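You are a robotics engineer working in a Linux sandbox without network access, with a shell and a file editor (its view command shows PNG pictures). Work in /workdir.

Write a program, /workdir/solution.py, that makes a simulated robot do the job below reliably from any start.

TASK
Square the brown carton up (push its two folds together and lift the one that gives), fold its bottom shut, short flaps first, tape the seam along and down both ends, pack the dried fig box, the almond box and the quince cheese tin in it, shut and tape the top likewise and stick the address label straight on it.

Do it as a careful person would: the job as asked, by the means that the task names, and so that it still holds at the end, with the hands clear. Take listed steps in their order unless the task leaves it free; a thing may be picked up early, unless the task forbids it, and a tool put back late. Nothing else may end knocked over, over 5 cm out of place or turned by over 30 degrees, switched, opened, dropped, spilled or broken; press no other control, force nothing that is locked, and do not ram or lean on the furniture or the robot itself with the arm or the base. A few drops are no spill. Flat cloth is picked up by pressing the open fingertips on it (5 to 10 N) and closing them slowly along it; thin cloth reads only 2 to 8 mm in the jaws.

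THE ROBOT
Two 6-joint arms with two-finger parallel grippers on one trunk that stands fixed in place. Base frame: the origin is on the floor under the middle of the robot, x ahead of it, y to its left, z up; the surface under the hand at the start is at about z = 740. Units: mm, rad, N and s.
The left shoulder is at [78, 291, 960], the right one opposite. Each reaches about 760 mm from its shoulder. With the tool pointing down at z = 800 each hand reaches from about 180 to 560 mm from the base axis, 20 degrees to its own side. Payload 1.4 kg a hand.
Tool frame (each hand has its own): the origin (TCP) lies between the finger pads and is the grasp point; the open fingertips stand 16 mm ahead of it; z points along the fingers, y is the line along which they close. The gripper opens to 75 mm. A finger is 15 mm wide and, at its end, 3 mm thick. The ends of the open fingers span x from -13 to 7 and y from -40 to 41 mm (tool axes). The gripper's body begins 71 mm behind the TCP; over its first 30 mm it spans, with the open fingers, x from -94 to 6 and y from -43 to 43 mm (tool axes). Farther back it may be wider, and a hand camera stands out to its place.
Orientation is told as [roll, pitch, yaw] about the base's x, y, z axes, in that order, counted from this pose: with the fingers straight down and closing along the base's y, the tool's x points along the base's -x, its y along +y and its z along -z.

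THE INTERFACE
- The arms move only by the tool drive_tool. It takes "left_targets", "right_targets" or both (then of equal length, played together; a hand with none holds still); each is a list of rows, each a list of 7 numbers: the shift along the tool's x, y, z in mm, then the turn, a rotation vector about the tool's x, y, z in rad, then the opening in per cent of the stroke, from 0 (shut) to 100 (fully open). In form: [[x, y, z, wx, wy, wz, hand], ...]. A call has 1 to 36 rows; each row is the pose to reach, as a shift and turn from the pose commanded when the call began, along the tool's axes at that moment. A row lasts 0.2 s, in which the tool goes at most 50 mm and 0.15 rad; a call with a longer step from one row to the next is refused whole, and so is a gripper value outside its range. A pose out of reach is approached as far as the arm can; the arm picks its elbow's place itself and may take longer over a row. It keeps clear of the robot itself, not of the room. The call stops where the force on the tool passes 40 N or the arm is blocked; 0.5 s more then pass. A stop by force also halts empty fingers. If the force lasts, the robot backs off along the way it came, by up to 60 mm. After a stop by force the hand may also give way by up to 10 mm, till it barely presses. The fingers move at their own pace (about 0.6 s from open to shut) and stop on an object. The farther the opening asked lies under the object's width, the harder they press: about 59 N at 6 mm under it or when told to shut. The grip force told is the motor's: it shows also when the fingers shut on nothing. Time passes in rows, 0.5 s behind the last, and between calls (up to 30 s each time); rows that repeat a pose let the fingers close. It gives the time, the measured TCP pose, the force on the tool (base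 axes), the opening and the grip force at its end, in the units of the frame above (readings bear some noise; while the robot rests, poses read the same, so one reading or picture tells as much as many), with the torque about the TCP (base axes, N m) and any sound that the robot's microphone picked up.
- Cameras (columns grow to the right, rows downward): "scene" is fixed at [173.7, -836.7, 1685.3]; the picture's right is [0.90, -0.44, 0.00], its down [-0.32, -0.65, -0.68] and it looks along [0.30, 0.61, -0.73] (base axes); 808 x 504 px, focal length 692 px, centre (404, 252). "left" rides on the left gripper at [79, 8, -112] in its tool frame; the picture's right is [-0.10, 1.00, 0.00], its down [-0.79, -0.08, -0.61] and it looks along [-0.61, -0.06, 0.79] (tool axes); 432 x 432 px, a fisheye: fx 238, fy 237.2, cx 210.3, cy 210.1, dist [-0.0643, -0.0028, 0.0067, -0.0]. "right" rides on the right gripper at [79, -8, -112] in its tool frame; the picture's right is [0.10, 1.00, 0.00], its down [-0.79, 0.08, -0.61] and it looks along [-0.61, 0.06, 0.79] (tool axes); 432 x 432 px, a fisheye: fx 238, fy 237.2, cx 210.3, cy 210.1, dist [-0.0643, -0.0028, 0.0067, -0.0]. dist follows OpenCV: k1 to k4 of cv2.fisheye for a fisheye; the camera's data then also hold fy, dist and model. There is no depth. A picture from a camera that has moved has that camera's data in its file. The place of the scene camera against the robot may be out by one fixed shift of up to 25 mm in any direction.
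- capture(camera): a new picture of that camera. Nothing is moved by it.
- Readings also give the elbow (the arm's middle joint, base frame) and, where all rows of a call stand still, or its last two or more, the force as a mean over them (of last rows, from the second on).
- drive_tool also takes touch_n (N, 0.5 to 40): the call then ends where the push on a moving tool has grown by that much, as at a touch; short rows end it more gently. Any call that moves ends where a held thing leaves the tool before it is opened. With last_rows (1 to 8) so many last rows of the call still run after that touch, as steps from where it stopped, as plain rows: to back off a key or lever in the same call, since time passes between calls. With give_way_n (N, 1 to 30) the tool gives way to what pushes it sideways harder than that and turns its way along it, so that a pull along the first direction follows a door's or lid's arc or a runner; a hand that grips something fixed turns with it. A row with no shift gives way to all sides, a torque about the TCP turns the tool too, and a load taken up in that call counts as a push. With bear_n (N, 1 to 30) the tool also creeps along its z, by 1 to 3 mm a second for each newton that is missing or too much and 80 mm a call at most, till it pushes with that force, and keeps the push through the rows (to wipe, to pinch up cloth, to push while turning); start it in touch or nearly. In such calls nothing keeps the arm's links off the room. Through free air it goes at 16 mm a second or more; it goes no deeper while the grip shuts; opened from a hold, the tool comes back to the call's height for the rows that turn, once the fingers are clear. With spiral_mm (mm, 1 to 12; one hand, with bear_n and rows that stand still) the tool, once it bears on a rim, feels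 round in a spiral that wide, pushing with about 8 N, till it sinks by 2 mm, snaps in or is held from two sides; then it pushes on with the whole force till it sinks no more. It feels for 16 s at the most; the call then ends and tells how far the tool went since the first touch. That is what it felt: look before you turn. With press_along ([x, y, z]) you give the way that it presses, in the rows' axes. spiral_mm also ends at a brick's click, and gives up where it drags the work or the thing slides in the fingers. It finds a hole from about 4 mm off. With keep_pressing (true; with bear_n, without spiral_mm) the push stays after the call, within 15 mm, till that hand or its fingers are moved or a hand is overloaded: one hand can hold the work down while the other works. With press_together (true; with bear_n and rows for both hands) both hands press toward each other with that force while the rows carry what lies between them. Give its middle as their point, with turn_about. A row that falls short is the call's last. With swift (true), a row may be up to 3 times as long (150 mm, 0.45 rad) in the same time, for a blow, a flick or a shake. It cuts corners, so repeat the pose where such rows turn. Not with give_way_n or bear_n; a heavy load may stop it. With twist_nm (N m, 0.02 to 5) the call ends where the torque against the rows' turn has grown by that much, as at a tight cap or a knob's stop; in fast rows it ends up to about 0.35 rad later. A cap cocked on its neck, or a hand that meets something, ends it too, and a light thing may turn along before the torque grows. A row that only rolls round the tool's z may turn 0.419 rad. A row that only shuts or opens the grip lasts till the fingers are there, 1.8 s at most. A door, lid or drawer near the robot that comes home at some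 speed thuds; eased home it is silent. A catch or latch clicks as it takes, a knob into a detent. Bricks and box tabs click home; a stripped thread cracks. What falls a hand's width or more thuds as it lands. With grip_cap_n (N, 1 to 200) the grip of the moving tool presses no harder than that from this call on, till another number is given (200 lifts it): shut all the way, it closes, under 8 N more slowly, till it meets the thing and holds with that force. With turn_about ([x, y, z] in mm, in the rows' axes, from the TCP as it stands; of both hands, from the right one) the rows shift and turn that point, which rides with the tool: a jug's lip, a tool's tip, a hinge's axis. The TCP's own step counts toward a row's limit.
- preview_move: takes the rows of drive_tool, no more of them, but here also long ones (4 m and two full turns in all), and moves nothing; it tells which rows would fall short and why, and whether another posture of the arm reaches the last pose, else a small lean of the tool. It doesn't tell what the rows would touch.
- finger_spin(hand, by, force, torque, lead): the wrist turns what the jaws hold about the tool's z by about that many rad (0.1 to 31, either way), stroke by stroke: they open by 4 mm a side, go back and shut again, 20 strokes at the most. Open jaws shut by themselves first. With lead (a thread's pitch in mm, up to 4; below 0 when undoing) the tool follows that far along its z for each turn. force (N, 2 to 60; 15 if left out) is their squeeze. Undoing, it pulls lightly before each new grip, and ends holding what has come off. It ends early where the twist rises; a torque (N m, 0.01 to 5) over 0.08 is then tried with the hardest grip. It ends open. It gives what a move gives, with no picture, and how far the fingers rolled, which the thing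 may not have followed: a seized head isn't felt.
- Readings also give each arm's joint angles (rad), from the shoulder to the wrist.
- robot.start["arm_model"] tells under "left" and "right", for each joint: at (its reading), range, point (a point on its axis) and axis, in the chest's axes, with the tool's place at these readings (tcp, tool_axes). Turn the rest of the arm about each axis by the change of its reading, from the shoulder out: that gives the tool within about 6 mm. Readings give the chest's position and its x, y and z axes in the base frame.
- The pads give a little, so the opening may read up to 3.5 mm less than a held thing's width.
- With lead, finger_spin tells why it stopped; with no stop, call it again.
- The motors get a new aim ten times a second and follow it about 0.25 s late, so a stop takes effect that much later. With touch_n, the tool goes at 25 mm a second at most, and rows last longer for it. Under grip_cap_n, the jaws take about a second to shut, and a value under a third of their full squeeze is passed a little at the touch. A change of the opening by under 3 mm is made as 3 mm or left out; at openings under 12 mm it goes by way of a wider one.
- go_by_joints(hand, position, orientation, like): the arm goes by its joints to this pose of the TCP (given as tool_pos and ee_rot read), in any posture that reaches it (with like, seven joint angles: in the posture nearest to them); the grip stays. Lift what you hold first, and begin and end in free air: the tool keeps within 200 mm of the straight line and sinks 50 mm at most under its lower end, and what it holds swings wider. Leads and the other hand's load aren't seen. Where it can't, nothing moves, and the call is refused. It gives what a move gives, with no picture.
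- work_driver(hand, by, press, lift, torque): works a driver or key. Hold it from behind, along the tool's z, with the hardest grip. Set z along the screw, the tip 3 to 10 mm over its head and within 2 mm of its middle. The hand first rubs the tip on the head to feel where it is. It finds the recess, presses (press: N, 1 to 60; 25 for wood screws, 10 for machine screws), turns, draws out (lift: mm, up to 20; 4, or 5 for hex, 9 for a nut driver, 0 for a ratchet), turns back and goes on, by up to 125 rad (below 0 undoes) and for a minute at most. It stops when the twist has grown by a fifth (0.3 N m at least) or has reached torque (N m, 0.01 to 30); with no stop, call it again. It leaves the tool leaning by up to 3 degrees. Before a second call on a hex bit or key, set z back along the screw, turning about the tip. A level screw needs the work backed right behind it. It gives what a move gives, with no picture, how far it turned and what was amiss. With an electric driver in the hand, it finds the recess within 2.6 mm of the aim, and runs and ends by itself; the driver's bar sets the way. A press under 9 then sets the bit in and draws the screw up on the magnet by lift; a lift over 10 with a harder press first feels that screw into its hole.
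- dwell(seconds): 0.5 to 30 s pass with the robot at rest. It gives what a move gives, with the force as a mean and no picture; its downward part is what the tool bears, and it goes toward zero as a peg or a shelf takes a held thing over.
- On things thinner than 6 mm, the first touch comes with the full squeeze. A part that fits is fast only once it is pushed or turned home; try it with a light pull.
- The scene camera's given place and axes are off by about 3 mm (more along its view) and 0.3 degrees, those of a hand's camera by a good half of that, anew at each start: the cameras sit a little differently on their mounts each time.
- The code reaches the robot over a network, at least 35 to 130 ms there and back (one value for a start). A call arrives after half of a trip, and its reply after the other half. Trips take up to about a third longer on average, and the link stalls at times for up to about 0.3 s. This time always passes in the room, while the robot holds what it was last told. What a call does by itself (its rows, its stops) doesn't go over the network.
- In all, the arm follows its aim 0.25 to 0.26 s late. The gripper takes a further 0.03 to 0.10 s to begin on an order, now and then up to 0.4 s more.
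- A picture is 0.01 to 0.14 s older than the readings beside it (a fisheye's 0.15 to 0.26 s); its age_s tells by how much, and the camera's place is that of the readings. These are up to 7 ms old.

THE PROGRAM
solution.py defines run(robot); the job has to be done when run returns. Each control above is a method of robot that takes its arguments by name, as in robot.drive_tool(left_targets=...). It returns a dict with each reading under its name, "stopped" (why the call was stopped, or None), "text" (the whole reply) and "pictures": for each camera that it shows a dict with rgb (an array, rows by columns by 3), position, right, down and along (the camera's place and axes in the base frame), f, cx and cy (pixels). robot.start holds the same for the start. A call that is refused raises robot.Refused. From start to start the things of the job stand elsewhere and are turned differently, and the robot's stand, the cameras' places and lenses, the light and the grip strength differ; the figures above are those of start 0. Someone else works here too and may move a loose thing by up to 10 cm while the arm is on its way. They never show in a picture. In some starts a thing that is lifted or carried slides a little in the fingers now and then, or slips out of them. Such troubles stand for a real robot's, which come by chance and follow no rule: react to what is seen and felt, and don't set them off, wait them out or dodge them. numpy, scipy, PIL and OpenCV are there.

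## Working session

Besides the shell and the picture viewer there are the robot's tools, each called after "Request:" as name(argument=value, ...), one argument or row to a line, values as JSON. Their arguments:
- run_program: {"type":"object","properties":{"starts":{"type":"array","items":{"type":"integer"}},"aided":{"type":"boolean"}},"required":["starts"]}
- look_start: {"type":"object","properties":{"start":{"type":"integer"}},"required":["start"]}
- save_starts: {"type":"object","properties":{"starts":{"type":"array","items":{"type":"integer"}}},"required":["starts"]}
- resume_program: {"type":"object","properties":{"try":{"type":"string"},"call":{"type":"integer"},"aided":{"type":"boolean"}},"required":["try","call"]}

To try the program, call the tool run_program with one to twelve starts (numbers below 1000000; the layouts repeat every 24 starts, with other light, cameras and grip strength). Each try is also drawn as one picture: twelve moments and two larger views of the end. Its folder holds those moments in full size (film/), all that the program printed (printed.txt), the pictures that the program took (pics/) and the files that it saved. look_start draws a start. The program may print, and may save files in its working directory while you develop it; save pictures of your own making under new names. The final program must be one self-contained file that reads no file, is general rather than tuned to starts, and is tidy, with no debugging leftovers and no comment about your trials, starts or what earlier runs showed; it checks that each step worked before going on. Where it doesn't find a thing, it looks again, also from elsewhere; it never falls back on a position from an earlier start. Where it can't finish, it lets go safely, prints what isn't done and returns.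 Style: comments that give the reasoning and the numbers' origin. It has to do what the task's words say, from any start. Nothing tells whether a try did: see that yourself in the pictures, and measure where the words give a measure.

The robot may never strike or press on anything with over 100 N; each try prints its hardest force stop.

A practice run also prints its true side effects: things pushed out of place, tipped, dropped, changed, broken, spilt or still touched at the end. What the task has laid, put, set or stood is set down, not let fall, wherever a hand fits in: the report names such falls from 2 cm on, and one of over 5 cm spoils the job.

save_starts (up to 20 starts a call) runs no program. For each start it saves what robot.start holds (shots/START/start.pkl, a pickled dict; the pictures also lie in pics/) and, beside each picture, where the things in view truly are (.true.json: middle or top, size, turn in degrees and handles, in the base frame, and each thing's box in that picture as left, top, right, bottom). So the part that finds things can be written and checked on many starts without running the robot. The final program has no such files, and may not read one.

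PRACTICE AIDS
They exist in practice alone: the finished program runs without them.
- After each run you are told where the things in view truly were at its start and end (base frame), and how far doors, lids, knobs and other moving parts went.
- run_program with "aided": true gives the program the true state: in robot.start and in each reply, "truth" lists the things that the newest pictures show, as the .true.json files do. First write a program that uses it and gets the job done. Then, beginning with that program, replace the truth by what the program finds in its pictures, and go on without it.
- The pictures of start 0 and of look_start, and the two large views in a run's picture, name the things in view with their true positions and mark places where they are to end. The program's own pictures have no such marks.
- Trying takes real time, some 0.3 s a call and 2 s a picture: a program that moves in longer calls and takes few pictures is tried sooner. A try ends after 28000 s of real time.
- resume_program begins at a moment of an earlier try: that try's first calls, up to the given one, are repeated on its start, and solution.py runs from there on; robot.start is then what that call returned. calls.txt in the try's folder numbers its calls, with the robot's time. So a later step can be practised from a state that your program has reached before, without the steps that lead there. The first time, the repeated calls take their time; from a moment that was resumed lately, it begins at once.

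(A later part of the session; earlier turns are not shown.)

```bash
cd /workdir && wc -l src/*.py && cat dev/S dev/L && ls runs 2>/dev/null | tail -20; ls
```

```text
   210 src/a_math.py
   451 src/b_rig.py
    95 src/c_model.py
   228 src/d_eye.py
   278 src/e_find.py
   149 src/f_look.py
   392 src/g_start.py
   235 src/h_flaps.py
   282 src/i_tape.py
    81 src/j_turn.py
    85 src/k_pack.py
   112 src/l_label.py
    57 src/m_job.py
  2655 total
#!/usr/bin/env python3
# S run : one summary per start
import sys,glob,re
for f in sorted(glob.glob(f'/workdir/runs/{sys.argv[1]}*/log.txt'),key=lambda f:int(re.search(r'start(\d+)',f).group(1))):
    step=''; out=[]; mark=''; n=''; lab=''
    for l in open(f):
        s=l.strip(); m=re.match(r'([a-z_]+) .*t=\d+ #(\d+)',s)
        if m: step=m.group(1)+(' '+s.split()[2][:6] if m.group(1) in('take','crease','overbend') else ''); n=m.group(2)
        k=re.search(r'\[#(\d+)',s); n=k.group(1) if k else n
        if s.startswith('== mark'): mark=s.split()[2]
        elif s.startswith('!!RETRY'): out.append(f"{step}#{n}: "+re.sub(r'stopped in |; the commanded.*|the ','',s[8:])[:48])
        elif s.startswith(('Stopped','Not done')) or 'Error' in s: out.append(s[:70].upper())
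        elif s.startswith('>>') and 'snap' not in s and 'rip' not in s and not('overbend' in step and 'left the tool' in s): 
            t=f"{step}{s.split()[1]}: "+re.sub(r'the |heard : ','',s.split(' ',3)[3])[:44]
            if not out or out[-1].split(':')[1][:20]!=t.split(':')[1][:20]: out.append(t)
        elif '] label (' in s or '] label None' in s: lab=s.split('true')[1].replace('array','').replace('np.float64','')
        elif s.startswith('END'): end=s[4:]
    tapes=sum(l.strip().startswith('lay_tape') for l in open(f))
    print(f.split('/')[-2].split('_')[1][5:],mark,end,'tapes',tapes,re.sub(r'[ ()]+',' ',lab),*['\n    '+o for o in out[:int(sys.argv[2]) if sys.argv[2:] else 9]])
#!/bin/bash
# L run [from-pattern] : compact log
f=/workdir/runs/$1/log.txt
awk -v p="${2:-survey}" '$0~p{s=1} s' $f | grep -vE '^ *choose . (1.00|-125|-333)|^shift_open' | sed -E 's/ tilt 90//; s/ +/ /g; s/ LOW.*//; s/\[ /[/g' | cut -c1-${3:-150}
085_start61
085_start62
085_start63
085_start64
086_start73
086_start74
086_start77
086_start85
087_start75
087_start78
087_start82
087_start83
087_start84
087_start89
087_start90
087_start91
087_start92
087_start93
087_start94
087_start95
dev
old
pics
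runs
shots
solution.py
src
start0
v
```

```bash
cd /workdir && dev/L 087_start91 'take gun' 200 | head -60; cat src/i_tape.py
```

```text
# ---------------------------------------------------------------- the tape gun

# The gun's frame, measured in the pictures: origin in the roll's hub, x to its front, z up as it lies on its side.
ROLLER, ROLLER_RADIUS = vec(107, -63.5, 0), 12.5
HANDLE_Y, HANDLE_WIDTH = -27.5, 22.0
ROLL = joined(ring(55.1, 25, 90), ring(38.6, 25, 90))
GUN_BALLS = np.array([(28 * np.cos(a), 28 * np.sin(a), 0, 30) for a in np.arange(7) * 2 * np.pi / 7]
                     + [(x, HANDLE_Y, 0, 17) for x in (-70, -100, -125, -150, -175)]
                     + [(x, -52, z, 15) for x in (55, 80, 105) for z in (-14, 14)])


def gun_grip(along, lean, camera):
    """The hand's pose in that frame, across the handle; camera is 1 toward the gun's front and -1 toward its rear."""
    return vec(along, HANDLE_Y, -6), axes(vec(np.sin(lean), 0, -np.cos(lean)), camera * X)


# The wrist only rolls far enough for taping with its camera toward the gun's front, and only reaches a gun that
# points away from the robot with the camera toward its rear. So the gun is parked crosswise and taken anew there.
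WORK = gun_grip(-80, -12 * DEG, 1)


def carrying_grip(rig, *places):
    """The grip nearest to the gun's weight that reaches it at these places."""
    options = [((-95 - along) / 100 + lean / 150, gun_grip(along, lean * DEG, -1))
               for along, lean in product((-95, -110, -125), (0, 8, 16, 24, 32, 40))] + [(0.2, WORK)]
    plan = lambda grip: [way for place in places for way in down_to(place, grip)]
    return rig.choose('right', options, plan, rig.room(['gun']), 50, room=5, other=False)[1][0]


@persistent
def park_gun(rig):
    """Lays the gun at the table's right end."""
    put_back(rig, 'right')
    gun, others = rig.things['gun'], rig.room(['gun'])
    grip, options = carrying_grip(rig, gun), []
    for x, y, turn in product(range(360, 561, 25), range(-660, -449, 25), (70, 85, 100)):
        yaw = heading(vec(x, y, 0) - mount('right')) + turn * DEG
        place = gun.at(vec(x, y, KINDS['gun'].height) - Rz(yaw) @ vec(-90, HANDLE_Y, 0), yaw)
        points = outline([place])
        # It leaves the tin room beside the work zone; only its roll has to be on the table.
        options.append((crowding(points, [WORK_ZONE], 130) + crowding(points, others, 30) + overhang(rig, place.p[None], 80), place))
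    place, = rig.choose('right', options, lambda t: down_to(t, grip) + down_to(t, WORK), others, 50, room=5, other=False)[1]
    take(rig, 'right', 'gun', grip)
    put(rig, 'right', place)


@persistent
def return_gun(rig):
    put_back(rig, 'right')
    home = rig.homes['gun']
    take(rig, 'right', 'gun', carrying_grip(rig, rig.things['gun'], home))
    put(rig, 'right', home)
    find(rig, 'right', 'gun')


def fetch_gun(rig, grip):
    """Takes the gun for taping, and anew if it has slid in the hand."""
    arm = rig.arm['right']
    if has_slid(arm, grip):
        put_back(rig, 'right')
    if not arm.holding:
        if rig.choose('right', [(0,)], lambda: down_to(rig.things['gun'], grip), rig.room(['gun']), 50, 5, False)[0] < 0.3:
            park_gun(rig)
        take(rig, 'right', 'gun', grip)


END, TAIL = LONG / 2 + BOARD, 55      # from the middle to the outside of an end wall; the roller's way down it


def roller_at(c, grip, place, tilt, push=NOTHING, turn=NOTHING):
    """The roller's middle at this place (along, across, above) from the lid's middle; tilt leans the handle ahead."""
    middle, S = seam(c)
    front = -Z * np.cos(tilt) - S[0] * np.sin(tilt)
    G = rot(turn) @ np.column_stack([front, np.cross(S[1], front), S[1]])
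    return to(middle + place @ S + G @ (grip[0] - ROLLER), G @ grip[1], None, push @ S)


def hold_beside(rig, path):
    """The shut left hand presses on the near long flap, out of the way of the right arm along this path."""
    middle, (along, across, _) = seam(rig.carton)

    def way(at, back, aside, roll, height=0.0, down=0.0):
        return tip_at(middle + along * at + across * 58 + Z * height, rot(vec(aside, back, 0)) @ Rz(roll) @ DOWN,
                      TIP_END, 0, -down * Z)

    # The tips grip on the lid at leans of up to 32 degrees.
    options = [(np.hypot(back, aside) / 300 + abs(at) / 1000, at, back * DEG, aside * DEG, roll * DEG)
               for at, back, aside, roll in product((-30, -10, 5, 20, 40), range(-28, 1, 7), range(-30, -5, 6), (-150, *range(-45, 61, 15)))
               if np.hypot(back, aside) < 33]
    rig.arm['left'].spot = TIP_END
    how = rig.choose('left', options, lambda *o: [way(*o, 25), way(*o, -2, 12)], [], 0, room=22, other=path)[1]
    rig.come('left', way(*how, 25))
    rig.move('left', way(*how, 0), speed=6)
    rig.move('left', way(*how, -2, 12), hold=1)


def lift_left(rig):
    """The left hand lets go of the lid and waits high up, above the right arm's way."""
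    rig.move('left', to(push=NOTHING), to(rig.arm['left'].aim[0] + 35 * Z), speed=10)
    rig.travel('left', HIGH)


class Roller:
    """Drives the gun's roller over the carton, and corrects the soft arm in the directions in which it is free."""

    def __init__(self, rig):
        self.rig, self.arm = rig, rig.arm['right']
        self.shift, self.turn, self.last = np.zeros(3), np.zeros(3), None

    def ways(self, *stages, wall=False):
        """A stage is (along, above, tilt, push along, push up). Tape only sticks while the roller lies within 5
        degrees of flat on the card, so on the walls it follows the carton's skew."""
        turn = self.turn + Z * (self.rig.carton.skew - SQUARE) * wall
        return [roller_at(self.rig.carton, self.arm.grip, vec(t, 0, z) + self.shift, tilt, vec(ahead, 0, up), turn)
                for t, z, tilt, ahead, up in stages]

    def roll(self, free, *stages, speed=5):
        """Returns where the roller got to."""
        rig, wall, self.last = self.rig, not free[0], stages[-1]
        rig.move('right', *self.ways(*stages, wall=wall), speed=speed, turn=0.06, hold=1)
        rig.check_grip('right', 'gun')
        middle, S = seam(rig.carton)
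        place = S @ (rig.point('right', self.arm.spot) - middle)
        self.shift = np.clip(self.shift - 0.8 * (place - vec(stages[-1][0], 0, stages[-1][1])) * free, -12, 12)
        self.turn = np.clip(0.3 * self.turn - 0.7 * (rotvec(rig.at('right')[1] @ self.arm.aim[1].T)), -0.08, 0.08)
        return place


def left_wall(tilt):
    """The stages that bound the roller's way over the left edge and down the wall."""
    r = ROLLER_RADIUS
    return [(END - 14, r, tilt, 1, -5), (END + r + 5, 0, tilt, 0, 0), (END + r - 8, -TAIL, tilt, -4.5, 0),
            (END + r + 18, -TAIL, tilt, 0, 0)]


def lay_tape(rig, roller):
    """Rolls the tape up the right wall, along the seam and down the left wall."""
    r, roll, on_wall, on_lid, on_edge = ROLLER_RADIUS, roller.roll, (0, 1, 1), (1, 1, 0), (0, 1, 0)
    roll(on_wall, (-END - r - 12, -TAIL, 0, 0, 0), speed=10)
    roll(on_wall, (-END - r - 4, -TAIL, 0, 0, 0))
    # The tape takes hold from 3.5 N on. Under a push the readings put the roller 4 mm and 1 mm a newton too far.
    pressed = (-END - r + 9, -TAIL, 0, 5.5, 0)
    roll(on_wall, (-END - r + 2, -TAIL, 0, 0, 0), pressed, pressed, (-END - r + 9, -30, 0, 5.5, 0.7))
    roll(on_wall, (-END - r + 8, -12, 0, 4.5, 0.7))
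    # It creeps over the edge with little push, or it would jump ahead by 12 mm for each newton.
    corner = roll(on_wall, (-END - r + 6, -4, 0, 2, 0.7))[0]
    for k in range(8):
        place = roll(on_edge, (corner + 4 * k, min(3 + 4 * k, r + 2), 0, 1.8, 0.3))
        if place[0] > corner + r + 3:
            break
    roller.shift[2], roller.arm.trim = 0, np.zeros(6)       # these corrections only held for the level hand
    roll(on_lid, (place[0] + 3, r, 0, 1.3, -2.5))
    for t in (35, 55, 80):
        roll(on_lid, (t - END, r, 0, 1, -6))
    lift_left(rig)            # 55 mm of tape hold the flaps
    # The more the gun is tilted at the left wall, the lower the right arm passes under the left, and the nearer the stand.
    steep, = rig.choose('right', [((85 - tilt) / 40, tilt * DEG) for tilt in range(70, 86, 3)],
                        lambda tilt: roller.ways(*left_wall(tilt), wall=True), list(rig.things.values()), HANDLE_WIDTH, 9, False)[1]
    for t, share, down in ((0, 0.2, 6), (35, 0.45, 6), (65, 0.7, 5.5), (END - 14, 1, 5)):
        roll(on_lid, (t, r, share * steep, 1, -down))
    hold_beside(rig, roller.ways(*left_wall(steep), wall=True))
    height = roll(on_lid, (END - 8, r, steep, 1, -2))[2]
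    for k in range(8):
        place = roll(on_edge, (END - 2 + 5 * k, height - min(2 * k, 8), steep, 1, -1.5))
        if place[2] < height - 12 or place[0] > END + r + 9:
            break
    # It has to be well below the edge before it is pulled in, or it climbs back onto the lid.
    roll(on_wall, (END + min(5 * k - 2, r + 1), -13, steep, 0, -0.3))
    for z, push in ((-22, 1.5), (-30, 4), (-TAIL, 4.5)):
        roll(on_wall, (END + r - 3 - push, z, steep, -push, -0.3))


def tear_off(rig, roller):
    """Takes the gun off, wherever it has got to, so that the tape runs over the blade. 100 mm of free tape tear there."""
    rig.check_grip('right', 'gun')
    t, z, tilt = roller.last[:3]
    if t > END:
        roller.roll(NOTHING, (END + ROLLER_RADIUS + 12, z, tilt, 0, 0))
        stages = [(END + ROLLER_RADIUS + out, max(up, z + 10), 35 * DEG) for out, up in ((15, -TAIL), (50, -10), (60, 40), (60, 70))]
    else:
        stages = [(t - 25, z + 30, tilt), (max(t - 80, -END - 55), z + 80, tilt / 2)]
    if t > 0:
        lift_left(rig)
    for stage in stages:
        roller.roll(NOTHING, (*stage, 0, 0), speed=12)


def taping_grip(rig):
    """The grip that leaves the arm most room on the roller's way, and its share of the margins.

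    At the left wall the arm is nearly straight, and each degree that the gun is turned takes 8 mm of its reach.
    A hand that leans toward the gun's front gains reach there, and loses it at the right wall.
    """
    r, arm = ROLLER_RADIUS, rig.arm['right']
    stages = [(-END - r - 40, -TAIL, 0, 0, 0), (-END - r + 9, -TAIL, 0, 5.5, 0), *left_wall(78 * DEG)[1:]]

    def plan(grip):
        carry(rig, 'right', 'gun', grip)
        return [roller_at(rig.carton, grip, vec(t, 0, z), tilt, vec(ahead, 0, up), Z * turn)
                for t, z, tilt, ahead, up in stages for turn in (0, rig.carton.skew - SQUARE - 2 * DEG)]

    options = [(abs(lean + 8) / 50, gun_grip(-80, lean * DEG, 1)) for lean in range(-14, 7, 2)]
    rig.arm['right'] = copy(arm)          # a stand-in that takes each grip in turn
    best = rig.choose('right', options, plan, list(rig.things.values()), HANDLE_WIDTH, room=10, other=False)
    rig.arm['right'] = arm
    return best


@persistent
def tape(rig, place):
    if taping_grip(rig)[0] < 0.6:
        put_back(rig, 'right')
        (shift_open if rig.carton.flaps[UP, 'far'] < 70 * DEG else slide)(rig, place, 10)
    grip, = taping_grip(rig)[1]
    fetch_gun(rig, grip)
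    rig.travel('right', *Roller(rig).ways((-END - ROLLER_RADIUS - 45, -TAIL, 0, 0, 0)))
    hold_shut(rig)
    rig.come('right', *Roller(rig).ways((-END - ROLLER_RADIUS - 30, -TAIL, 0, 0, 0)))
    measure_grip(rig, 'right')
    if has_slid(rig.arm['right'], grip):
        raise Retry('the gun slides in the hand')
    roller = Roller(rig)
    try:
        lay_tape(rig, roller)
    finally:
        tear_off(rig, roller)


@persistent
def lay_down(rig):
    """The gun is levelled beside the carton before it goes down: the direct way would swing it out to the table's edge."""
    arm, gun = rig.arm['right'], rig.things['gun']
    if arm.holding:
        options = [(np.hypot(x - 400, y + 400) / 500, on_thing(gun.at(vec(x, y, gun.p[2]), gun.yaw), arm.grip, 190))
                   for x, y in product((400, 440, 480), (-400, -450, -500))]
        share, (way,) = rig.choose('right', options, lambda way: [way], rig.room(), HANDLE_WIDTH, other=False)
        if share > 0.2:
            rig.travel('right', way)
        put(rig, 'right', gun)


@persistent
def taped(rig):
    """Whether tape lies on both flaps all along the seam and 35 mm down each end.

    Its log(red / blue) exceeds that of the card beside it by 0.5 to 2, but from one side glare may wash it out.
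    """
    if UP not in look(rig, 'right').taped:
        return False
    spots = [(t, 0) for t in range(-90, 91, 10)] + [(end * END, -z) for end in (-1, 1) for z in range(15, 36, 5)]
    covered = np.zeros((2, len(spots)), bool)
    for hand, end in (('right', -1), ('left', 1), ('left', 0)):
        if not covered.all():
            middle, S = seam(rig.carton)
            rig.rest(OTHER[hand])
            picture = view(rig, hand, middle + S[0] * end * 80, vec(end, 1 - abs(end), 0.9) @ S, 260)
            middle, S = seam(refit(picture, rig.carton).carton)
            points = middle + np.array(spots) @ S[::2]
            orange = cv2.GaussianBlur(picture.redness + picture.yellowness, (0, 0), 1.2)
            at = lambda off: orange[picture.pixels(picture.project(points + off * S[1]))]
            facing = np.array([z == 0 or t * end > 0 for t, z in spots]) & picture.shows(points)
            covered |= [facing & (at(off) > (at(52) + at(-52)) / 2 + 0.25) for off in (-8, 8)]
    return covered.all()


def fold_flaps(rig, place):
    for wall in ('right', 'left'):
        fold_short(rig, wall, place)
    for wall in ('far', 'near'):
        fold_long(rig, wall, place)


def seal(rig, place):
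    """Tapes the seam, with a second strip over the first where that has not held all the way."""
    for _ in range(4):
        tape(rig, place)
        lay_down(rig)
        if taped(rig):
            return
    raise GiveUp('the tape does not stick')
```

```bash
cd /workdir && tail -60 runs/087_start91/log.txt | cut -c1-220; ls runs/087_start91 runs/087_start91/film
```

```text
      => left 94 (true 95)
shift_open ([452 -94] 5d) 8 t=499 #218
   choose l 1.00 (near 1 52d)
   choose r 0.83 (near -1 40d)
     [#222 l] c=[451 -86 872] yaw 4.1 skew 87 UP n1 l95 f-6 r96 m183 s0.72 | err [ 4 -5  0] [ 0.3 -0.3 -0.5] sk-0 1 -1 -2 1
   choose l 1.00 (0d 0d 45d 1)
     [#232 l] c=[450 -91 870] yaw 5.6 skew 88 UP n1 l93 f-7 r97 m215 s0.74 | err [ 5 -2 -1] [-0.1 -0.  -0.4] sk-0 -0 -1 -2 2
bend_long far t=523 #232
   choose l 0.90 (1 80d 85 70d)
   choose r -333.33 (-1 60d 70 85d)
     [#236 l] c=[447 -91 872] yaw 5.3 skew 88 UP n1 l93 f-7 r97 m51 s0.77 | err [ 2 -2  0] [ 0.2 -0.2 -0.7] sk-0 -0 -1 -3 2
   choose l 1.00 (0d 0d 45d 1)
     [#247 l] c=[449 -91 870] yaw 4.3 skew 89 UP n1 l93 f39 r97 m191 s0.67 | err [ 5 -3 -1] [-0.1  0.  -0.3] sk-0 -0 -1 1 2
   choose l 1.00 (0d 0d 0d 1)
     [#252 l] c=[447 -90 870] yaw 4.6 skew 88 UP n1 l93 f38 r96 m177 s0.79 | err [ 3 -1 -1] [0.2 0.2 0. ] sk-0 0 -1 1 1
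      => far 39 (true 38)
shift_open ([452 -94] 5d) 30 t=582 #252
crease right near t=582 #252
   choose r 1.00 (14d 0d 1 0)
     [#257 r] c=[446 -87 870] yaw 4.6 skew 89 UP n1 l93 f39 r96 m181 s0.77 | err [ 2  2 -1] [0.2 0.4 0. ] sk-0 0 -1 1 2
   choose r 1.00 (0d 0d 0d 1)
     [#270 r] c=[444 -86 871] yaw 4.3 skew 89 UP n48 l95 f39 r96 m206 s0.69 | err [0 2 0] [-0.4  0.7 -0.3] sk-0 1 1 2 1
   choose r 1.00 (0d 0d 0d 1)
     [#275 r] c=[448 -89 872] yaw 4.0 skew 89 UP n45 l95 f39 r96 m211 s0.88 | err [4 0 0] [ 0.4  0.7 -0.6] sk-0 -1 1 2 2
      => near 47 (true 47)
== mark bfold call 275 t=629 cpu 20
tape ([452 -94] 5d) t=629 #275
   choose r 1.00 (([-80 -28  -6] R))
   choose r 1.00 (([-80 -28  -6] R))
   choose r 1.00 ()
  take right gun ([-80 -28  -6] R) t=629 #275
     [#280] gun@[ 421 -589]34 err [-3.4 -4.2  0. ] 0.1
   STOP #284 stopped in row 7 (right hand): the held thing left the tool; the commanded pose is now the measured one
  !!RETRY stopped in row 7 (right hand): the held thing left the tool; the commanded pose is now the measured one
   choose r 1.00 (0d 0d 0d 1)
     [#288 r] c=[444 -87 871] yaw 4.0 skew 89 UP n47 l96 f40 r96 m210 s0.71 | err [0 2 0] [-0.3  0.6 -0.6] sk0 0 2 2 2
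   choose r 1.00 (([-80 -28  -6] R))
   choose r 1.00 (([-80 -28  -6] R))
   choose r 1.00 ()
  take right gun ([-80 -28  -6] R) t=657 #288
     [#291] gun@[ 469 -580]56 err [-2.2 -3.8  0.2] 0.5
  !!RETRY the gun keeps being moved
   choose r 1.00 (0d 0d 0d 1)
     [#294 r] c=[444 -86 871] yaw 4.1 skew 89 UP n47 l96 f40 r96 m195 s0.66 | err [1 2 0] [-0.3  0.5 -0.5] sk0 0 2 2 1
   choose r 1.00 (([-80 -28  -6] R))
   choose r 1.00 (([-80 -28  -6] R))
   choose r -200.00 ()
  park_gun  t=667 #294
     choose r -200.00 (([-95 -28  -6] R))
     choose r 1.00 (gun@[ 418 -586]35)
    take right gun ([-95 -28  -6] R) t=667 #294
Stopped: the right arm cannot reach [ 438. -674.  833.].
== mark btape call 296 t=673 cpu 22
return_gun  t=673 #296
   choose r -200.00 (([-95 -28  -6] R))
  take right gun ([-95 -28  -6] R) t=673 #296
Stopped: the right arm cannot reach [ 438. -674.  833.].
== mark over call 296 t=673 cpu 22
Not done: tape the bottom; turn the carton over; pack the fig box; pack the almond box; pack the tin; fold the top shut; tape the top; stick the label on; put the tape gun back
END t=673 calls 296 cpu 22
runs/087_start91:
calls.txt
film
film.png
log.pkl
log.txt
pics
printed.txt
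solution.py

runs/087_start91/film:
00_0s.png
01_27s.png
02_55s.png
03_92s.png
04_116s.png
05_146s.png
06_186s.png
07_265s.png
08_331s.png
09_440s.png
10_566s.png
11_673s.png
```

```bash
cd /workdir && cat src/b_rig.py
```

```text
# ---------------------------------------------------------------- moving the arms

# Measured by reversing each joint in free air: how far it stays behind its command, and its play behind the reading.
DRAG = vec(0.28, 0.62, 0.52, 0.33, 0.48, 0.40) * DEG
PLAY = vec(0.18, 0.03, 0.03, 0.03, 0.06, 0.09) * DEG
RUB = vec(0, 0, 0, 0.11, 0.11, 0.11)         # the share of a carried load that adds to the wrist's friction
STIFFNESS = vec(80, 80, 80, 10, 10, 10)      # N m/rad, from the give under known loads
TIP = vec(-1, 0, 16)                         # middle of the fingertips, tool frame
OPEN = 75.0
STAND = Box((-50, 0, 600), np.eye(3), (450, 1000, 600))     # the plate that carries the arms


def to(p=None, R=None, gap=None, push=None):
    """A waypoint: TCP, tool axes, opening (mm) and the force to press with; None keeps what was."""
    return [p, R, gap, push]


def tip_at(point, R, spot=TIP, gap=None, push=None):
    """The waypoint that puts a spot of the tool (or of what it holds) on a point."""
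    return to(point - R @ spot, R, gap, push)


def backed(way, by, gap=None):
    """The waypoint this far back along the fingers."""
    return to(way[0] - by * way[1][:, 2], way[1], gap)


HIGH = to(vec(330, 440, 1280), axes(vec(1, 0.3, -0.3), -Z))       # where the left hand lets the right arm pass under it


def camera_axes(data):
    return np.column_stack([data['right'], data['down'], data['along']])


class Arm:
    """What is known of one arm. All poses but `sent` are true ones, with the reading errors taken out."""

    def __init__(self, hand):
        self.hand = hand
        self.offset, self.shift, self.eye = np.zeros(6), np.zeros(3), np.zeros(6)     # joints, base, camera mount
        self.fixing = None              # the camera's place and axes in the tool frame, as told
        self.wood = (0.3, 0.6, 85)      # the table's redness, yellowness and brightness in this hand's camera
        self.sense = np.zeros(6)        # the way each joint last moved, -1 to 1
        self.trim = np.zeros(6)         # what is left of the following error
        self.gap, self.push, self.spot = OPEN, np.zeros(3), TIP
        self.load = None                # weight (N) and its place in the tool frame
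        self.holding = self.held = None     # a held thing's name, and balls that cover it
        self.grip = None                # the hand's pose in that thing's frame
        self.width = None               # the opening on a held thing
        self.aim = self.sent = None
        self.unsure = False             # a stop has left the robot's command only roughly known

    def empty(self):
        self.load = self.holding = self.held = self.width = None
        self.spot = TIP

    def joints(self, p, R):
        return ik(self.hand, p - self.shift, R)[0]

    def pose(self, q):
        p, R = fk(self.hand, q)
        return p + self.shift, R

    def strain(self, q, push):
        """How far the joints give under the load and a push."""
        torque = joint_torque(self.hand, q, push, self.spot)
        if self.load is not None:
            torque = torque + joint_torque(self.hand, q, self.load[0] * Z, self.load[1])
        return torque / STIFFNESS

    def lead(self, q, sense, push):
        """How far the command has to lie beyond a true posture: reading error, strain and friction."""
        strain = self.strain(q, push)
        return (DRAG + PLAY + RUB * abs(strain) * (self.load is not None)) * sense + strain + self.trim - self.offset

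    def guess_command(self, q):
        self.unsure, self.sent = True, fk(self.hand, q)
        self.aim = self.pose(q - self.lead(q + self.offset, self.sense, self.push))

    def reach(self, p, R, push=NOTHING):
        """Margin (rad) to the joints' ends, which hold for the command."""
        q, margin = ik(self.hand, p - self.shift, R)
        if np.min(margin) < -0.1:
            return -1.0
        return float(np.min(ik(self.hand, *fk(self.hand, q - self.offset + self.strain(q, push)))[1]))

    def balls(self, q, gap=None):
        gap = self.gap if gap is None else gap
        centres, radii = arm_balls(self.hand, q, max(gap, self.width or 0), self.held)
        return centres + self.shift, radii

    def commanded(self, q, push, gap=None):
        """The arm as the robot's own guard sees it, which refuses rows that bring the two within some 15 mm."""
        return arm_balls(self.hand, q - self.offset + self.strain(q, push), self.gap if gap is None else gap)

    def along(self, ways):
        """The postures and pushes of a list of waypoints."""
        return (self.joints(np.array([w[0] for w in ways]), np.array([w[1] for w in ways])),
                np.array([NOTHING if w[3] is None else w[3] for w in ways]))


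class Rig:
    """Both arms, driven in true poses, and the things that free moves keep away from."""

    def __init__(self, robot):
        self.robot, self.reply = robot, robot.start
        self.carton, self.table, self.things = None, None, {}
        self.homes = {}                 # where each thing lay when it was first lifted
        self.touched = set()            # the flaps that may have been bent since they were last seen
        self.arm = {h: Arm(h) for h in HANDS}
        self.rng = np.random.default_rng(0)
        for h in HANDS:
            self.arm[h].sent = self.arm[h].aim = p, R = self.read(h)
            self.arm[h].fixing = (self.reply['pictures'][h]['position'] - p) @ R, R.T @ camera_axes(self.reply['pictures'][h])

    def read(self, hand):
        roll, pitch, yaw = self.reply[hand + '_ee_rot']
        return vec(*self.reply[hand + '_tool_pos']), Rz(yaw) @ Ry(pitch) @ Rx(roll) @ DOWN

    def posture(self, hand):
        arm = self.arm[hand]
        return ik(hand, *self.read(hand))[0] + arm.offset - PLAY * arm.sense

    def at(self, hand):
        return self.arm[hand].pose(self.posture(hand))

    def point(self, hand, spot=TIP):
        p, R = self.at(hand)
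        return p + R @ spot

    def miss(self, hand):
        """How far the hand's spot stands from its aim. A push that meets nothing takes it 3 mm a newton too far."""
        arm = self.arm[hand]
        return self.point(hand, arm.spot) - arm.aim[0] - arm.aim[1] @ arm.spot

    def opening(self, hand):
        return self.reply[hand + '_grip_width']

    def wait(self, seconds):
        self.reply = self.robot.dwell(seconds=seconds)

    def check_grip(self, hand, what):
        """The pads give, so a held thing reads up to 3.5 mm narrower than it is."""
        if not -min(6, 0.8 * self.arm[hand].width) < self.opening(hand) - self.arm[hand].width < 5:
            raise Retry(f'the {what} is not in the {hand} hand')

    def grip(self, hand, gap, cap=200):
        self.reply = self.robot.drive_tool(**{hand + '_targets': [[0, 0, 0, 0, 0, 0, gap / OPEN * 100]]},
                                           grip_cap_n=cap)
        self.arm[hand].gap = gap
        if self.trouble():        # letting go under strain, the robot puts its command where the hand is
            self.arm[hand].guess_command(ik(hand, *self.read(hand))[0])

    def trouble(self):
        """Why the last call was stopped or fell short, if it did."""
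        return self.reply['stopped'] or ' '.join(str(text) for key, text in self.reply.items() if 'out of reach' in key)

    def steps(self, ways, speed, turn):
        """Cuts the waypoints of one or both hands into rows that keep in step."""
        rows = {h: [] for h in ways}
        last = {h: [*self.arm[h].aim, self.arm[h].gap, self.arm[h].push] for h in ways}
        for i in range(max(map(len, ways.values()))):
            goal = {h: [old if new is None else new for new, old in zip(w[min(i, len(w) - 1)], last[h])]
                    for h, w in ways.items()}
            spin = {h: rotvec(last[h][1].T @ goal[h][1]) for h in ways}
            n = max(int(np.ceil(max(norm(goal[h][0] - last[h][0]) / speed, norm(spin[h]) / turn,
                                    norm(goal[h][3] - last[h][3]) / 2, 1) - 1e-6)) for h in ways)
            for h in ways:
                a, b = last[h], goal[h]
                rows[h] += [(a[0] + (b[0] - a[0]) * t, a[1] @ rot(spin[h] * t), b[2], a[3] + (b[3] - a[3]) * t)
                            for t in np.arange(1, n + 1) / n]
            last = goal
        return rows

    def go(self, left=None, right=None, speed=25, turn=0.1, hold=0):
        """Straight moves through the waypoints; speed (mm) and turn (rad) are per row."""
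        ways = {h: w for h, w in zip(HANDS, (left, right)) if w is not None}
        rows = self.steps(ways, speed, turn)
        self.play({h: r + r[-1:] * hold for h, r in rows.items()})

    def move(self, hand, *ways, **options):
        self.go(**{hand: list(ways)}, **options)

    def shift(self, hand, by, **options):
        self.move(hand, to(self.arm[hand].aim[0] + by), **options)

    def commands(self, rows):
        """For each row: the pose to send, the joints' sense, and its number. A step that the lead makes too long is split."""
        plan = {h: [] for h in rows}
        state = {h: (self.arm[h].joints(*self.arm[h].aim), self.arm[h].sense, ik(h, *self.arm[h].sent)[0])
                 for h in rows}
        for i in range(min(35, *map(len, rows.values()))):
            new, parts = {}, 1
            for h, (before, sense, sent) in state.items():
                q = self.arm[h].joints(*rows[h][i][:2])
                sense = np.clip(sense + (q - before) / (0.15 * DEG), -1, 1)
                new[h] = q, sense, q + self.arm[h].lead(q, sense, rows[h][i][3])
                (p0, R0), (p1, R1) = fk(h, sent), fk(h, new[h][2])
                parts = max(parts, int(np.ceil(max(norm(p1 - p0) / 47, norm(rotvec(R0.T @ R1)) / 0.125))))
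            for h in rows:
                plan[h] += [(*fk(h, q), new[h][1], i) for q in np.linspace(state[h][2], new[h][2], parts + 1)[1:]]
            state = new
        return plan

    def braced(self, hand, entry, row):
        """The same posture with the elbow pulling against its friction, and shoulder and wrist resting on theirs.

        The robot may take the arm for blocked if a call ends with the tool more than 25 mm and 4 mm a newton behind
        its command. The gun on a level hand just about does that; braced, the lag is less and the force reads more.
        """
        arm, (p, R, sense, i) = self.arm[hand], entry
        q = arm.joints(*row[:2])
        strain = arm.strain(q, row[3])
        if arm.load is None or norm(fk(hand, q + strain)[0] - fk(hand, q)[0]) < 25:
            return entry
        new = np.where(abs(strain * STIFFNESS) > 0.3, np.sign(strain) * (1, -1.3, 1.3, -2.5, -1, -1), sense)
        return *fk(hand, ik(hand, p, R)[0] + arm.lead(q, new, row[3]) - arm.lead(q, sense, row[3])), new, i

    def play(self, rows):
        """Sends the rows. A stop ends the step, but for the robot's notice that something has left an empty hand."""
        while all(rows.values()):
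            plan, targets = self.commands(rows), {}
            # A call ends before it has turned by 1.9 rad, where rotation vectors stop adding up well.
            count = min(35, *(np.argmax([norm(rotvec(self.arm[h].sent[1].T @ R)) > 1.9 for _, R, *_ in plan[h]] + [True])
                              for h in plan))
            for h in plan:
                following = plan[h][count][3] if plan[h][count:] else plan[h][-1][3] + 1
                plan[h] = plan[h][:count]
                if any(self.arm[k].load for k in plan):
                    plan[h].append(self.braced(h, plan[h][-1], rows[h][plan[h][-1][3]]))
                p0, R0 = self.arm[h].sent
                targets[h + '_targets'] = [[*R0.T @ (p - p0), *rotvec(R0.T @ R), rows[h][i][2] / OPEN * 100]
                                           for p, R, _, i in plan[h]]
            self.reply = self.robot.drive_tool(**targets)
            stopped = self.trouble()
            row = re.search(r'row (\d+)', stopped)
            for h in plan:
                arm, done = self.arm[h], plan[h][:int(row.group(1))] if row else plan[h]
                start = done[-2][:2] if done[1:] else arm.sent
                p, R, arm.sense, i = done[-1]
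                arm.sent, arm.aim, (arm.gap, arm.push) = (p, R), rows[h][i][:2], rows[h][i][2:]
                if stopped:
                    self.after_stop(h, start)
                    following = i
            if 'measured one' in stopped:
                self.after_reset()
            if stopped and ('left the tool' not in stopped or any(self.arm[h].width for h in rows)):
                raise Retry(stopped)
            rows = {h: rest[following:] for h, rest in rows.items()}

    def after_stop(self, hand, start):
        """A stop leaves the command on the row's line as far as the tool got (0.1 rad count as 30 mm)."""
        arm, (p, R) = self.arm[hand], self.read(hand)
        line, spin = arm.sent[0] - start[0], rotvec(start[1].T @ arm.sent[1])
        got = ((p - start[0]) @ line + 9e4 * rotvec(start[1].T @ R) @ spin) / max(line @ line + 9e4 * spin @ spin, 1e-9)
        arm.guess_command(ik(hand, start[0] + line * got, start[1] @ rot(spin * np.clip(got, 0, 1)))[0])

    def after_reset(self):
        """Some stops put the commands of both hands on their measured poses. A load then sags by 3/4 of its strain."""
        for hand, arm in self.arm.items():
            q, arm.push = ik(hand, *self.read(hand))[0], NOTHING
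            arm.guess_command(q + 0.75 * arm.strain(q, NOTHING))

    def settle(self, hand):
        """In free air: takes out what is left of the following error."""
        arm = self.arm[hand]
        arm.trim = np.clip(arm.trim + arm.joints(*arm.aim) - self.posture(hand), -0.1, 0.1)
        self.move(hand, to(), hold=1)

    def anchor(self, hand):
        """In free air: sets the robot's command to a known pose, as all rows count from it."""
        arm = self.arm[hand]
        with suppress(self.robot.Refused):
            self.reply = self.robot.go_by_joints(hand=hand, position=arm.sent[0].tolist(), like=self.reply[hand + '_joint angles'],
                                                 orientation=Rotation.from_matrix(arm.sent[1] @ DOWN).as_euler('xyz').tolist())
            arm.unsure = False

    # -- free moves

    def room(self, without=()):
        """The boxes of the carton's boards and of all things on the table, but for the named ones."""
        without = [*without, *(arm.holding for arm in self.arm.values())]
        boxes = [box for name, box in self.things.items() if name not in without]
        return boxes + (self.carton.boxes(without) if self.carton else [])

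    def clearance(self, hand, q, boxes, gap=None, other=True, push=NOTHING):
        """For each posture, the least gap to the table, the stand, the boxes and, with a margin, the other arm.

        other is True for the other arm where it stands, or the waypoints that it is going to pass.
        """
        arm, mate = self.arm[hand], self.arm[OTHER[hand]]
        centres, radii = arm.balls(q, gap)
        gaps = [centres[..., 2] - radii - TABLE] + [b.distance(centres) - radii for b in boxes]
        least = np.minimum(np.min(gaps, 0).min(-1), (STAND.distance(centres - arm.shift) - radii)[..., :-2].min(-1))
        if other:
            ways = [to(*mate.aim, mate.gap, mate.push)] if other is True else other
            theirs, pushes = mate.along(ways)
            least = np.min([least, apart((centres, radii), mate.balls(theirs, ways[0][2])) - 10,
                            apart(arm.commanded(q, push, gap), mate.commanded(theirs, pushes, ways[0][2])) - 20], 0)
        return least

    def judge(self, hand, ways, boxes, gap=None, other=True):
        """Least joint margin (rad) and least gap (mm) over a list of waypoints."""
        q, push = self.arm[hand].along(ways)
        reach = self.arm[hand].reach(np.array([w[0] for w in ways]), np.array([w[1] for w in ways]), push)
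        return reach, float(self.clearance(hand, q, boxes, gap, other, push).min()) if reach >= 0 else -1e3

    def choose(self, hand, options, plan, boxes, gap=None, room=8, other=True):
        """The option whose waypoints leave 0.15 rad at the joints and `room` mm around the arm, or come nearest.

        Each option begins with its cost, in shares of these margins; `plan` makes the waypoints of the rest.
        Returns the share that is reached, and the option.
        """
        best = -np.inf, -np.inf, None
        for cost, *option in sorted(options, key=lambda o: o[0]):
            if 1 - cost <= best[0]:
                break
            reach, clear = self.judge(hand, plan(*option), boxes, gap, other)
            share = min(reach / 0.15, clear / room, 1)
            if share - cost > best[0]:
                best = share - cost, share, option
        return best[1:]

    def route(self, hand, goal, gap):
        """A path in joint space that keeps 20 mm off everything, or less close to its two ends."""
        arm, boxes = self.arm[hand], self.room()
        start = arm.joints(*arm.aim)
        ends = [(q, float(self.clearance(hand, q, boxes, gap))) for q in (start, goal)]
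        reach = min(0.03, arm.reach(*arm.aim) - 1e-3, arm.reach(*arm.pose(goal)) - 1e-3)

        def free(a, b):
            q = np.linspace(a, b, int(np.abs(b - a).max() / 0.03) + 2)
            need = np.min([np.full(len(q), 20.0)] + [c - 1 + 15 * np.abs(q - e).max(1) for e, c in ends], 0)
            p, R = arm.pose(q)
            return (np.abs(arm.joints(p, R) - q).max() < 1e-3 and arm.reach(p, R) >= reach
                    and bool((self.clearance(hand, q, boxes, gap) >= need).all()))

        if free(start, goal):
            return [start, goal]
        # Two trees grow toward each other (RRT-connect); the path is then cut short.
        trees = [[(start, None)], [(goal, None)]]
        low, high = np.minimum(start, goal) - 0.7, np.maximum(start, goal) + 0.7
        for attempt in range(1500):
            mine, theirs = trees[attempt % 2], trees[1 - attempt % 2]
            wish = self.rng.uniform(np.maximum(low, RANGE[:, 0]), np.minimum(high, RANGE[:, 1]))
            near = min(mine, key=lambda node: norm(node[0] - wish))
            new = near[0] + (wish - near[0]) * min(1, self.rng.uniform(0.08, 0.6) / norm(wish - near[0]))
            if not free(near[0], new):
                continue
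            mine.append((new, near))
            meet = min(theirs, key=lambda node: norm(node[0] - new))
            if free(new, meet[0]):
                break
        else:
            raise Retry(f'the {hand} arm finds no free way')
        halves = []
        for node in ((mine[-1], meet) if attempt % 2 == 0 else (meet, mine[-1])):
            halves.append([])
            while node:
                halves[-1].append(node[0])
                node = node[1]
        path = halves[0][::-1] + halves[1]
        for _ in range(40):
            i, j = sorted(self.rng.integers(0, len(path) - 1, 2))
            a, b = (path[k] + (path[k + 1] - path[k]) * self.rng.random() for k in (i, j))
            if i < j and free(a, b):
                path = path[:i + 1] + [a, b] + path[j + 1:]
        return path

    def travel(self, hand, way, pace=1.0):
        """Takes one hand to a waypoint through free air. The fingers open only there, where room was planned for them."""
        arm = self.arm[hand]
        gap = arm.gap if way[2] is None else way[2]
        if arm.reach(way[0], way[1]) < 0.02:
            raise GiveUp(f'the {hand} arm cannot reach {np.round(way[0])}')
        if arm.unsure:
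            self.anchor(hand)
        arm.trim = np.zeros(6)
        path = self.route(hand, arm.joints(way[0], way[1]), arm.gap)
        fine = np.vstack([np.linspace(a, b, 40) for a, b in zip(path, path[1:])])
        p, R = arm.pose(fine)
        turn = np.linalg.norm(Rotation.from_matrix(np.swapaxes(R[:-1], 1, 2) @ R[1:]).as_rotvec(), axis=1)
        # Rows of 36 mm or 0.11 rad leave room for the lead under the call's limits; the ends are eased.
        cost = np.r_[0, np.cumsum(np.maximum(np.linalg.norm(np.diff(p, axis=0), axis=1) / 36, turn / 0.11))] / pace
        share = np.r_[0.5, np.ones(max(int(np.ceil(cost[-1] - 1.1)), 0)), 0.6]
        marks = np.cumsum(share) / share.sum() * cost[-1]
        p, R = arm.pose(np.column_stack([np.interp(marks, cost, column) for column in fine.T]))
        rows = [(a, b, min(gap, arm.gap), NOTHING) for a, b in zip(p, R)]
        self.play({hand: rows + [(p[-1], R[-1], gap, NOTHING)] * int(gap > arm.gap)})
        if np.abs(arm.joints(*arm.aim) - self.posture(hand)).max() > 0.08:       # friction explains up to 0.05 rad
            self.anchor(hand)

    def come(self, hand, way):
        """Travels to a waypoint and comes to rest exactly there."""
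        self.travel(hand, way)
        self.settle(hand)

    def rest(self, *hands):
        """Takes the hands to their own sides, above all things and out of each other's way."""
        for hand in hands:
            place = vec(310, 330 * SIDE[hand], 985)
            if norm(self.arm[hand].aim[0] - place) > 30:
                self.travel(hand, to(place, DOWN, self.arm[hand].gap if self.arm[hand].width else OPEN))

    def back_off(self, hand):
        """After trouble: stops pressing, lets go of any flap, and takes the straight way out that has most room."""
        arm = self.arm[hand]
        if arm.width and self.opening(hand) < arm.width - 8:
            if arm.holding in self.things:        # it has slipped out, and is looked for under the hand first
                thing = self.things[arm.holding]
                below = self.point(hand, arm.load[1])
                self.things[arm.holding] = thing.at(vec(*below[:2], thing.p[2]), thing.yaw)
            arm.empty()
        elif arm.width and not arm.holding:
            arm.empty()
            self.grip(hand, 35)
        arm.trim, (p, R) = np.zeros(6), self.at(hand)
        ways = [[to(p + unit(d) * far, R) for far in (15, 35, 60)]
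                for d in [Z, -R[:, 2]] + [lift * Z + level(a) for lift in (0.3, 1.5) for a in np.arange(8) * np.pi / 4]]
        room = lambda way: sum(min(self.judge(hand, [w], self.room())[1], 30) for w in way)
        if self.clearance(hand, self.posture(hand), self.room()) < 15 or arm.push.any():
            self.move(hand, to(push=NOTHING), max(ways, key=room)[-1], speed=10)


def persistent(step):
    """Lets a step begin again when it meets trouble. Each step starts from what was last seen."""
    @wraps(step)
    def tries(rig, *args):
        for _ in range(5):
            try:
                return step(rig, *args)
            except Retry as trouble:
                last = trouble
                recover(rig)
        raise GiveUp(str(last))
    return tries


def recover(rig):
    """Frees both hands and looks at the carton. A hand that is stopped again gets another turn."""
    for _ in range(3):
        for hand in HANDS * 2:
            with suppress(Retry):
                rig.back_off(hand)
        with suppress(Retry):
            if rig.arm['right'].aim[0][1] > 50:       # it lies under the left arm, which has to make way first
                rig.travel('left', HIGH)
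                rig.rest('right')
            return look(rig, 'left' if rig.arm['right'].holding or rig.arm['left'].aim[0][1] < 200 else 'right')
```

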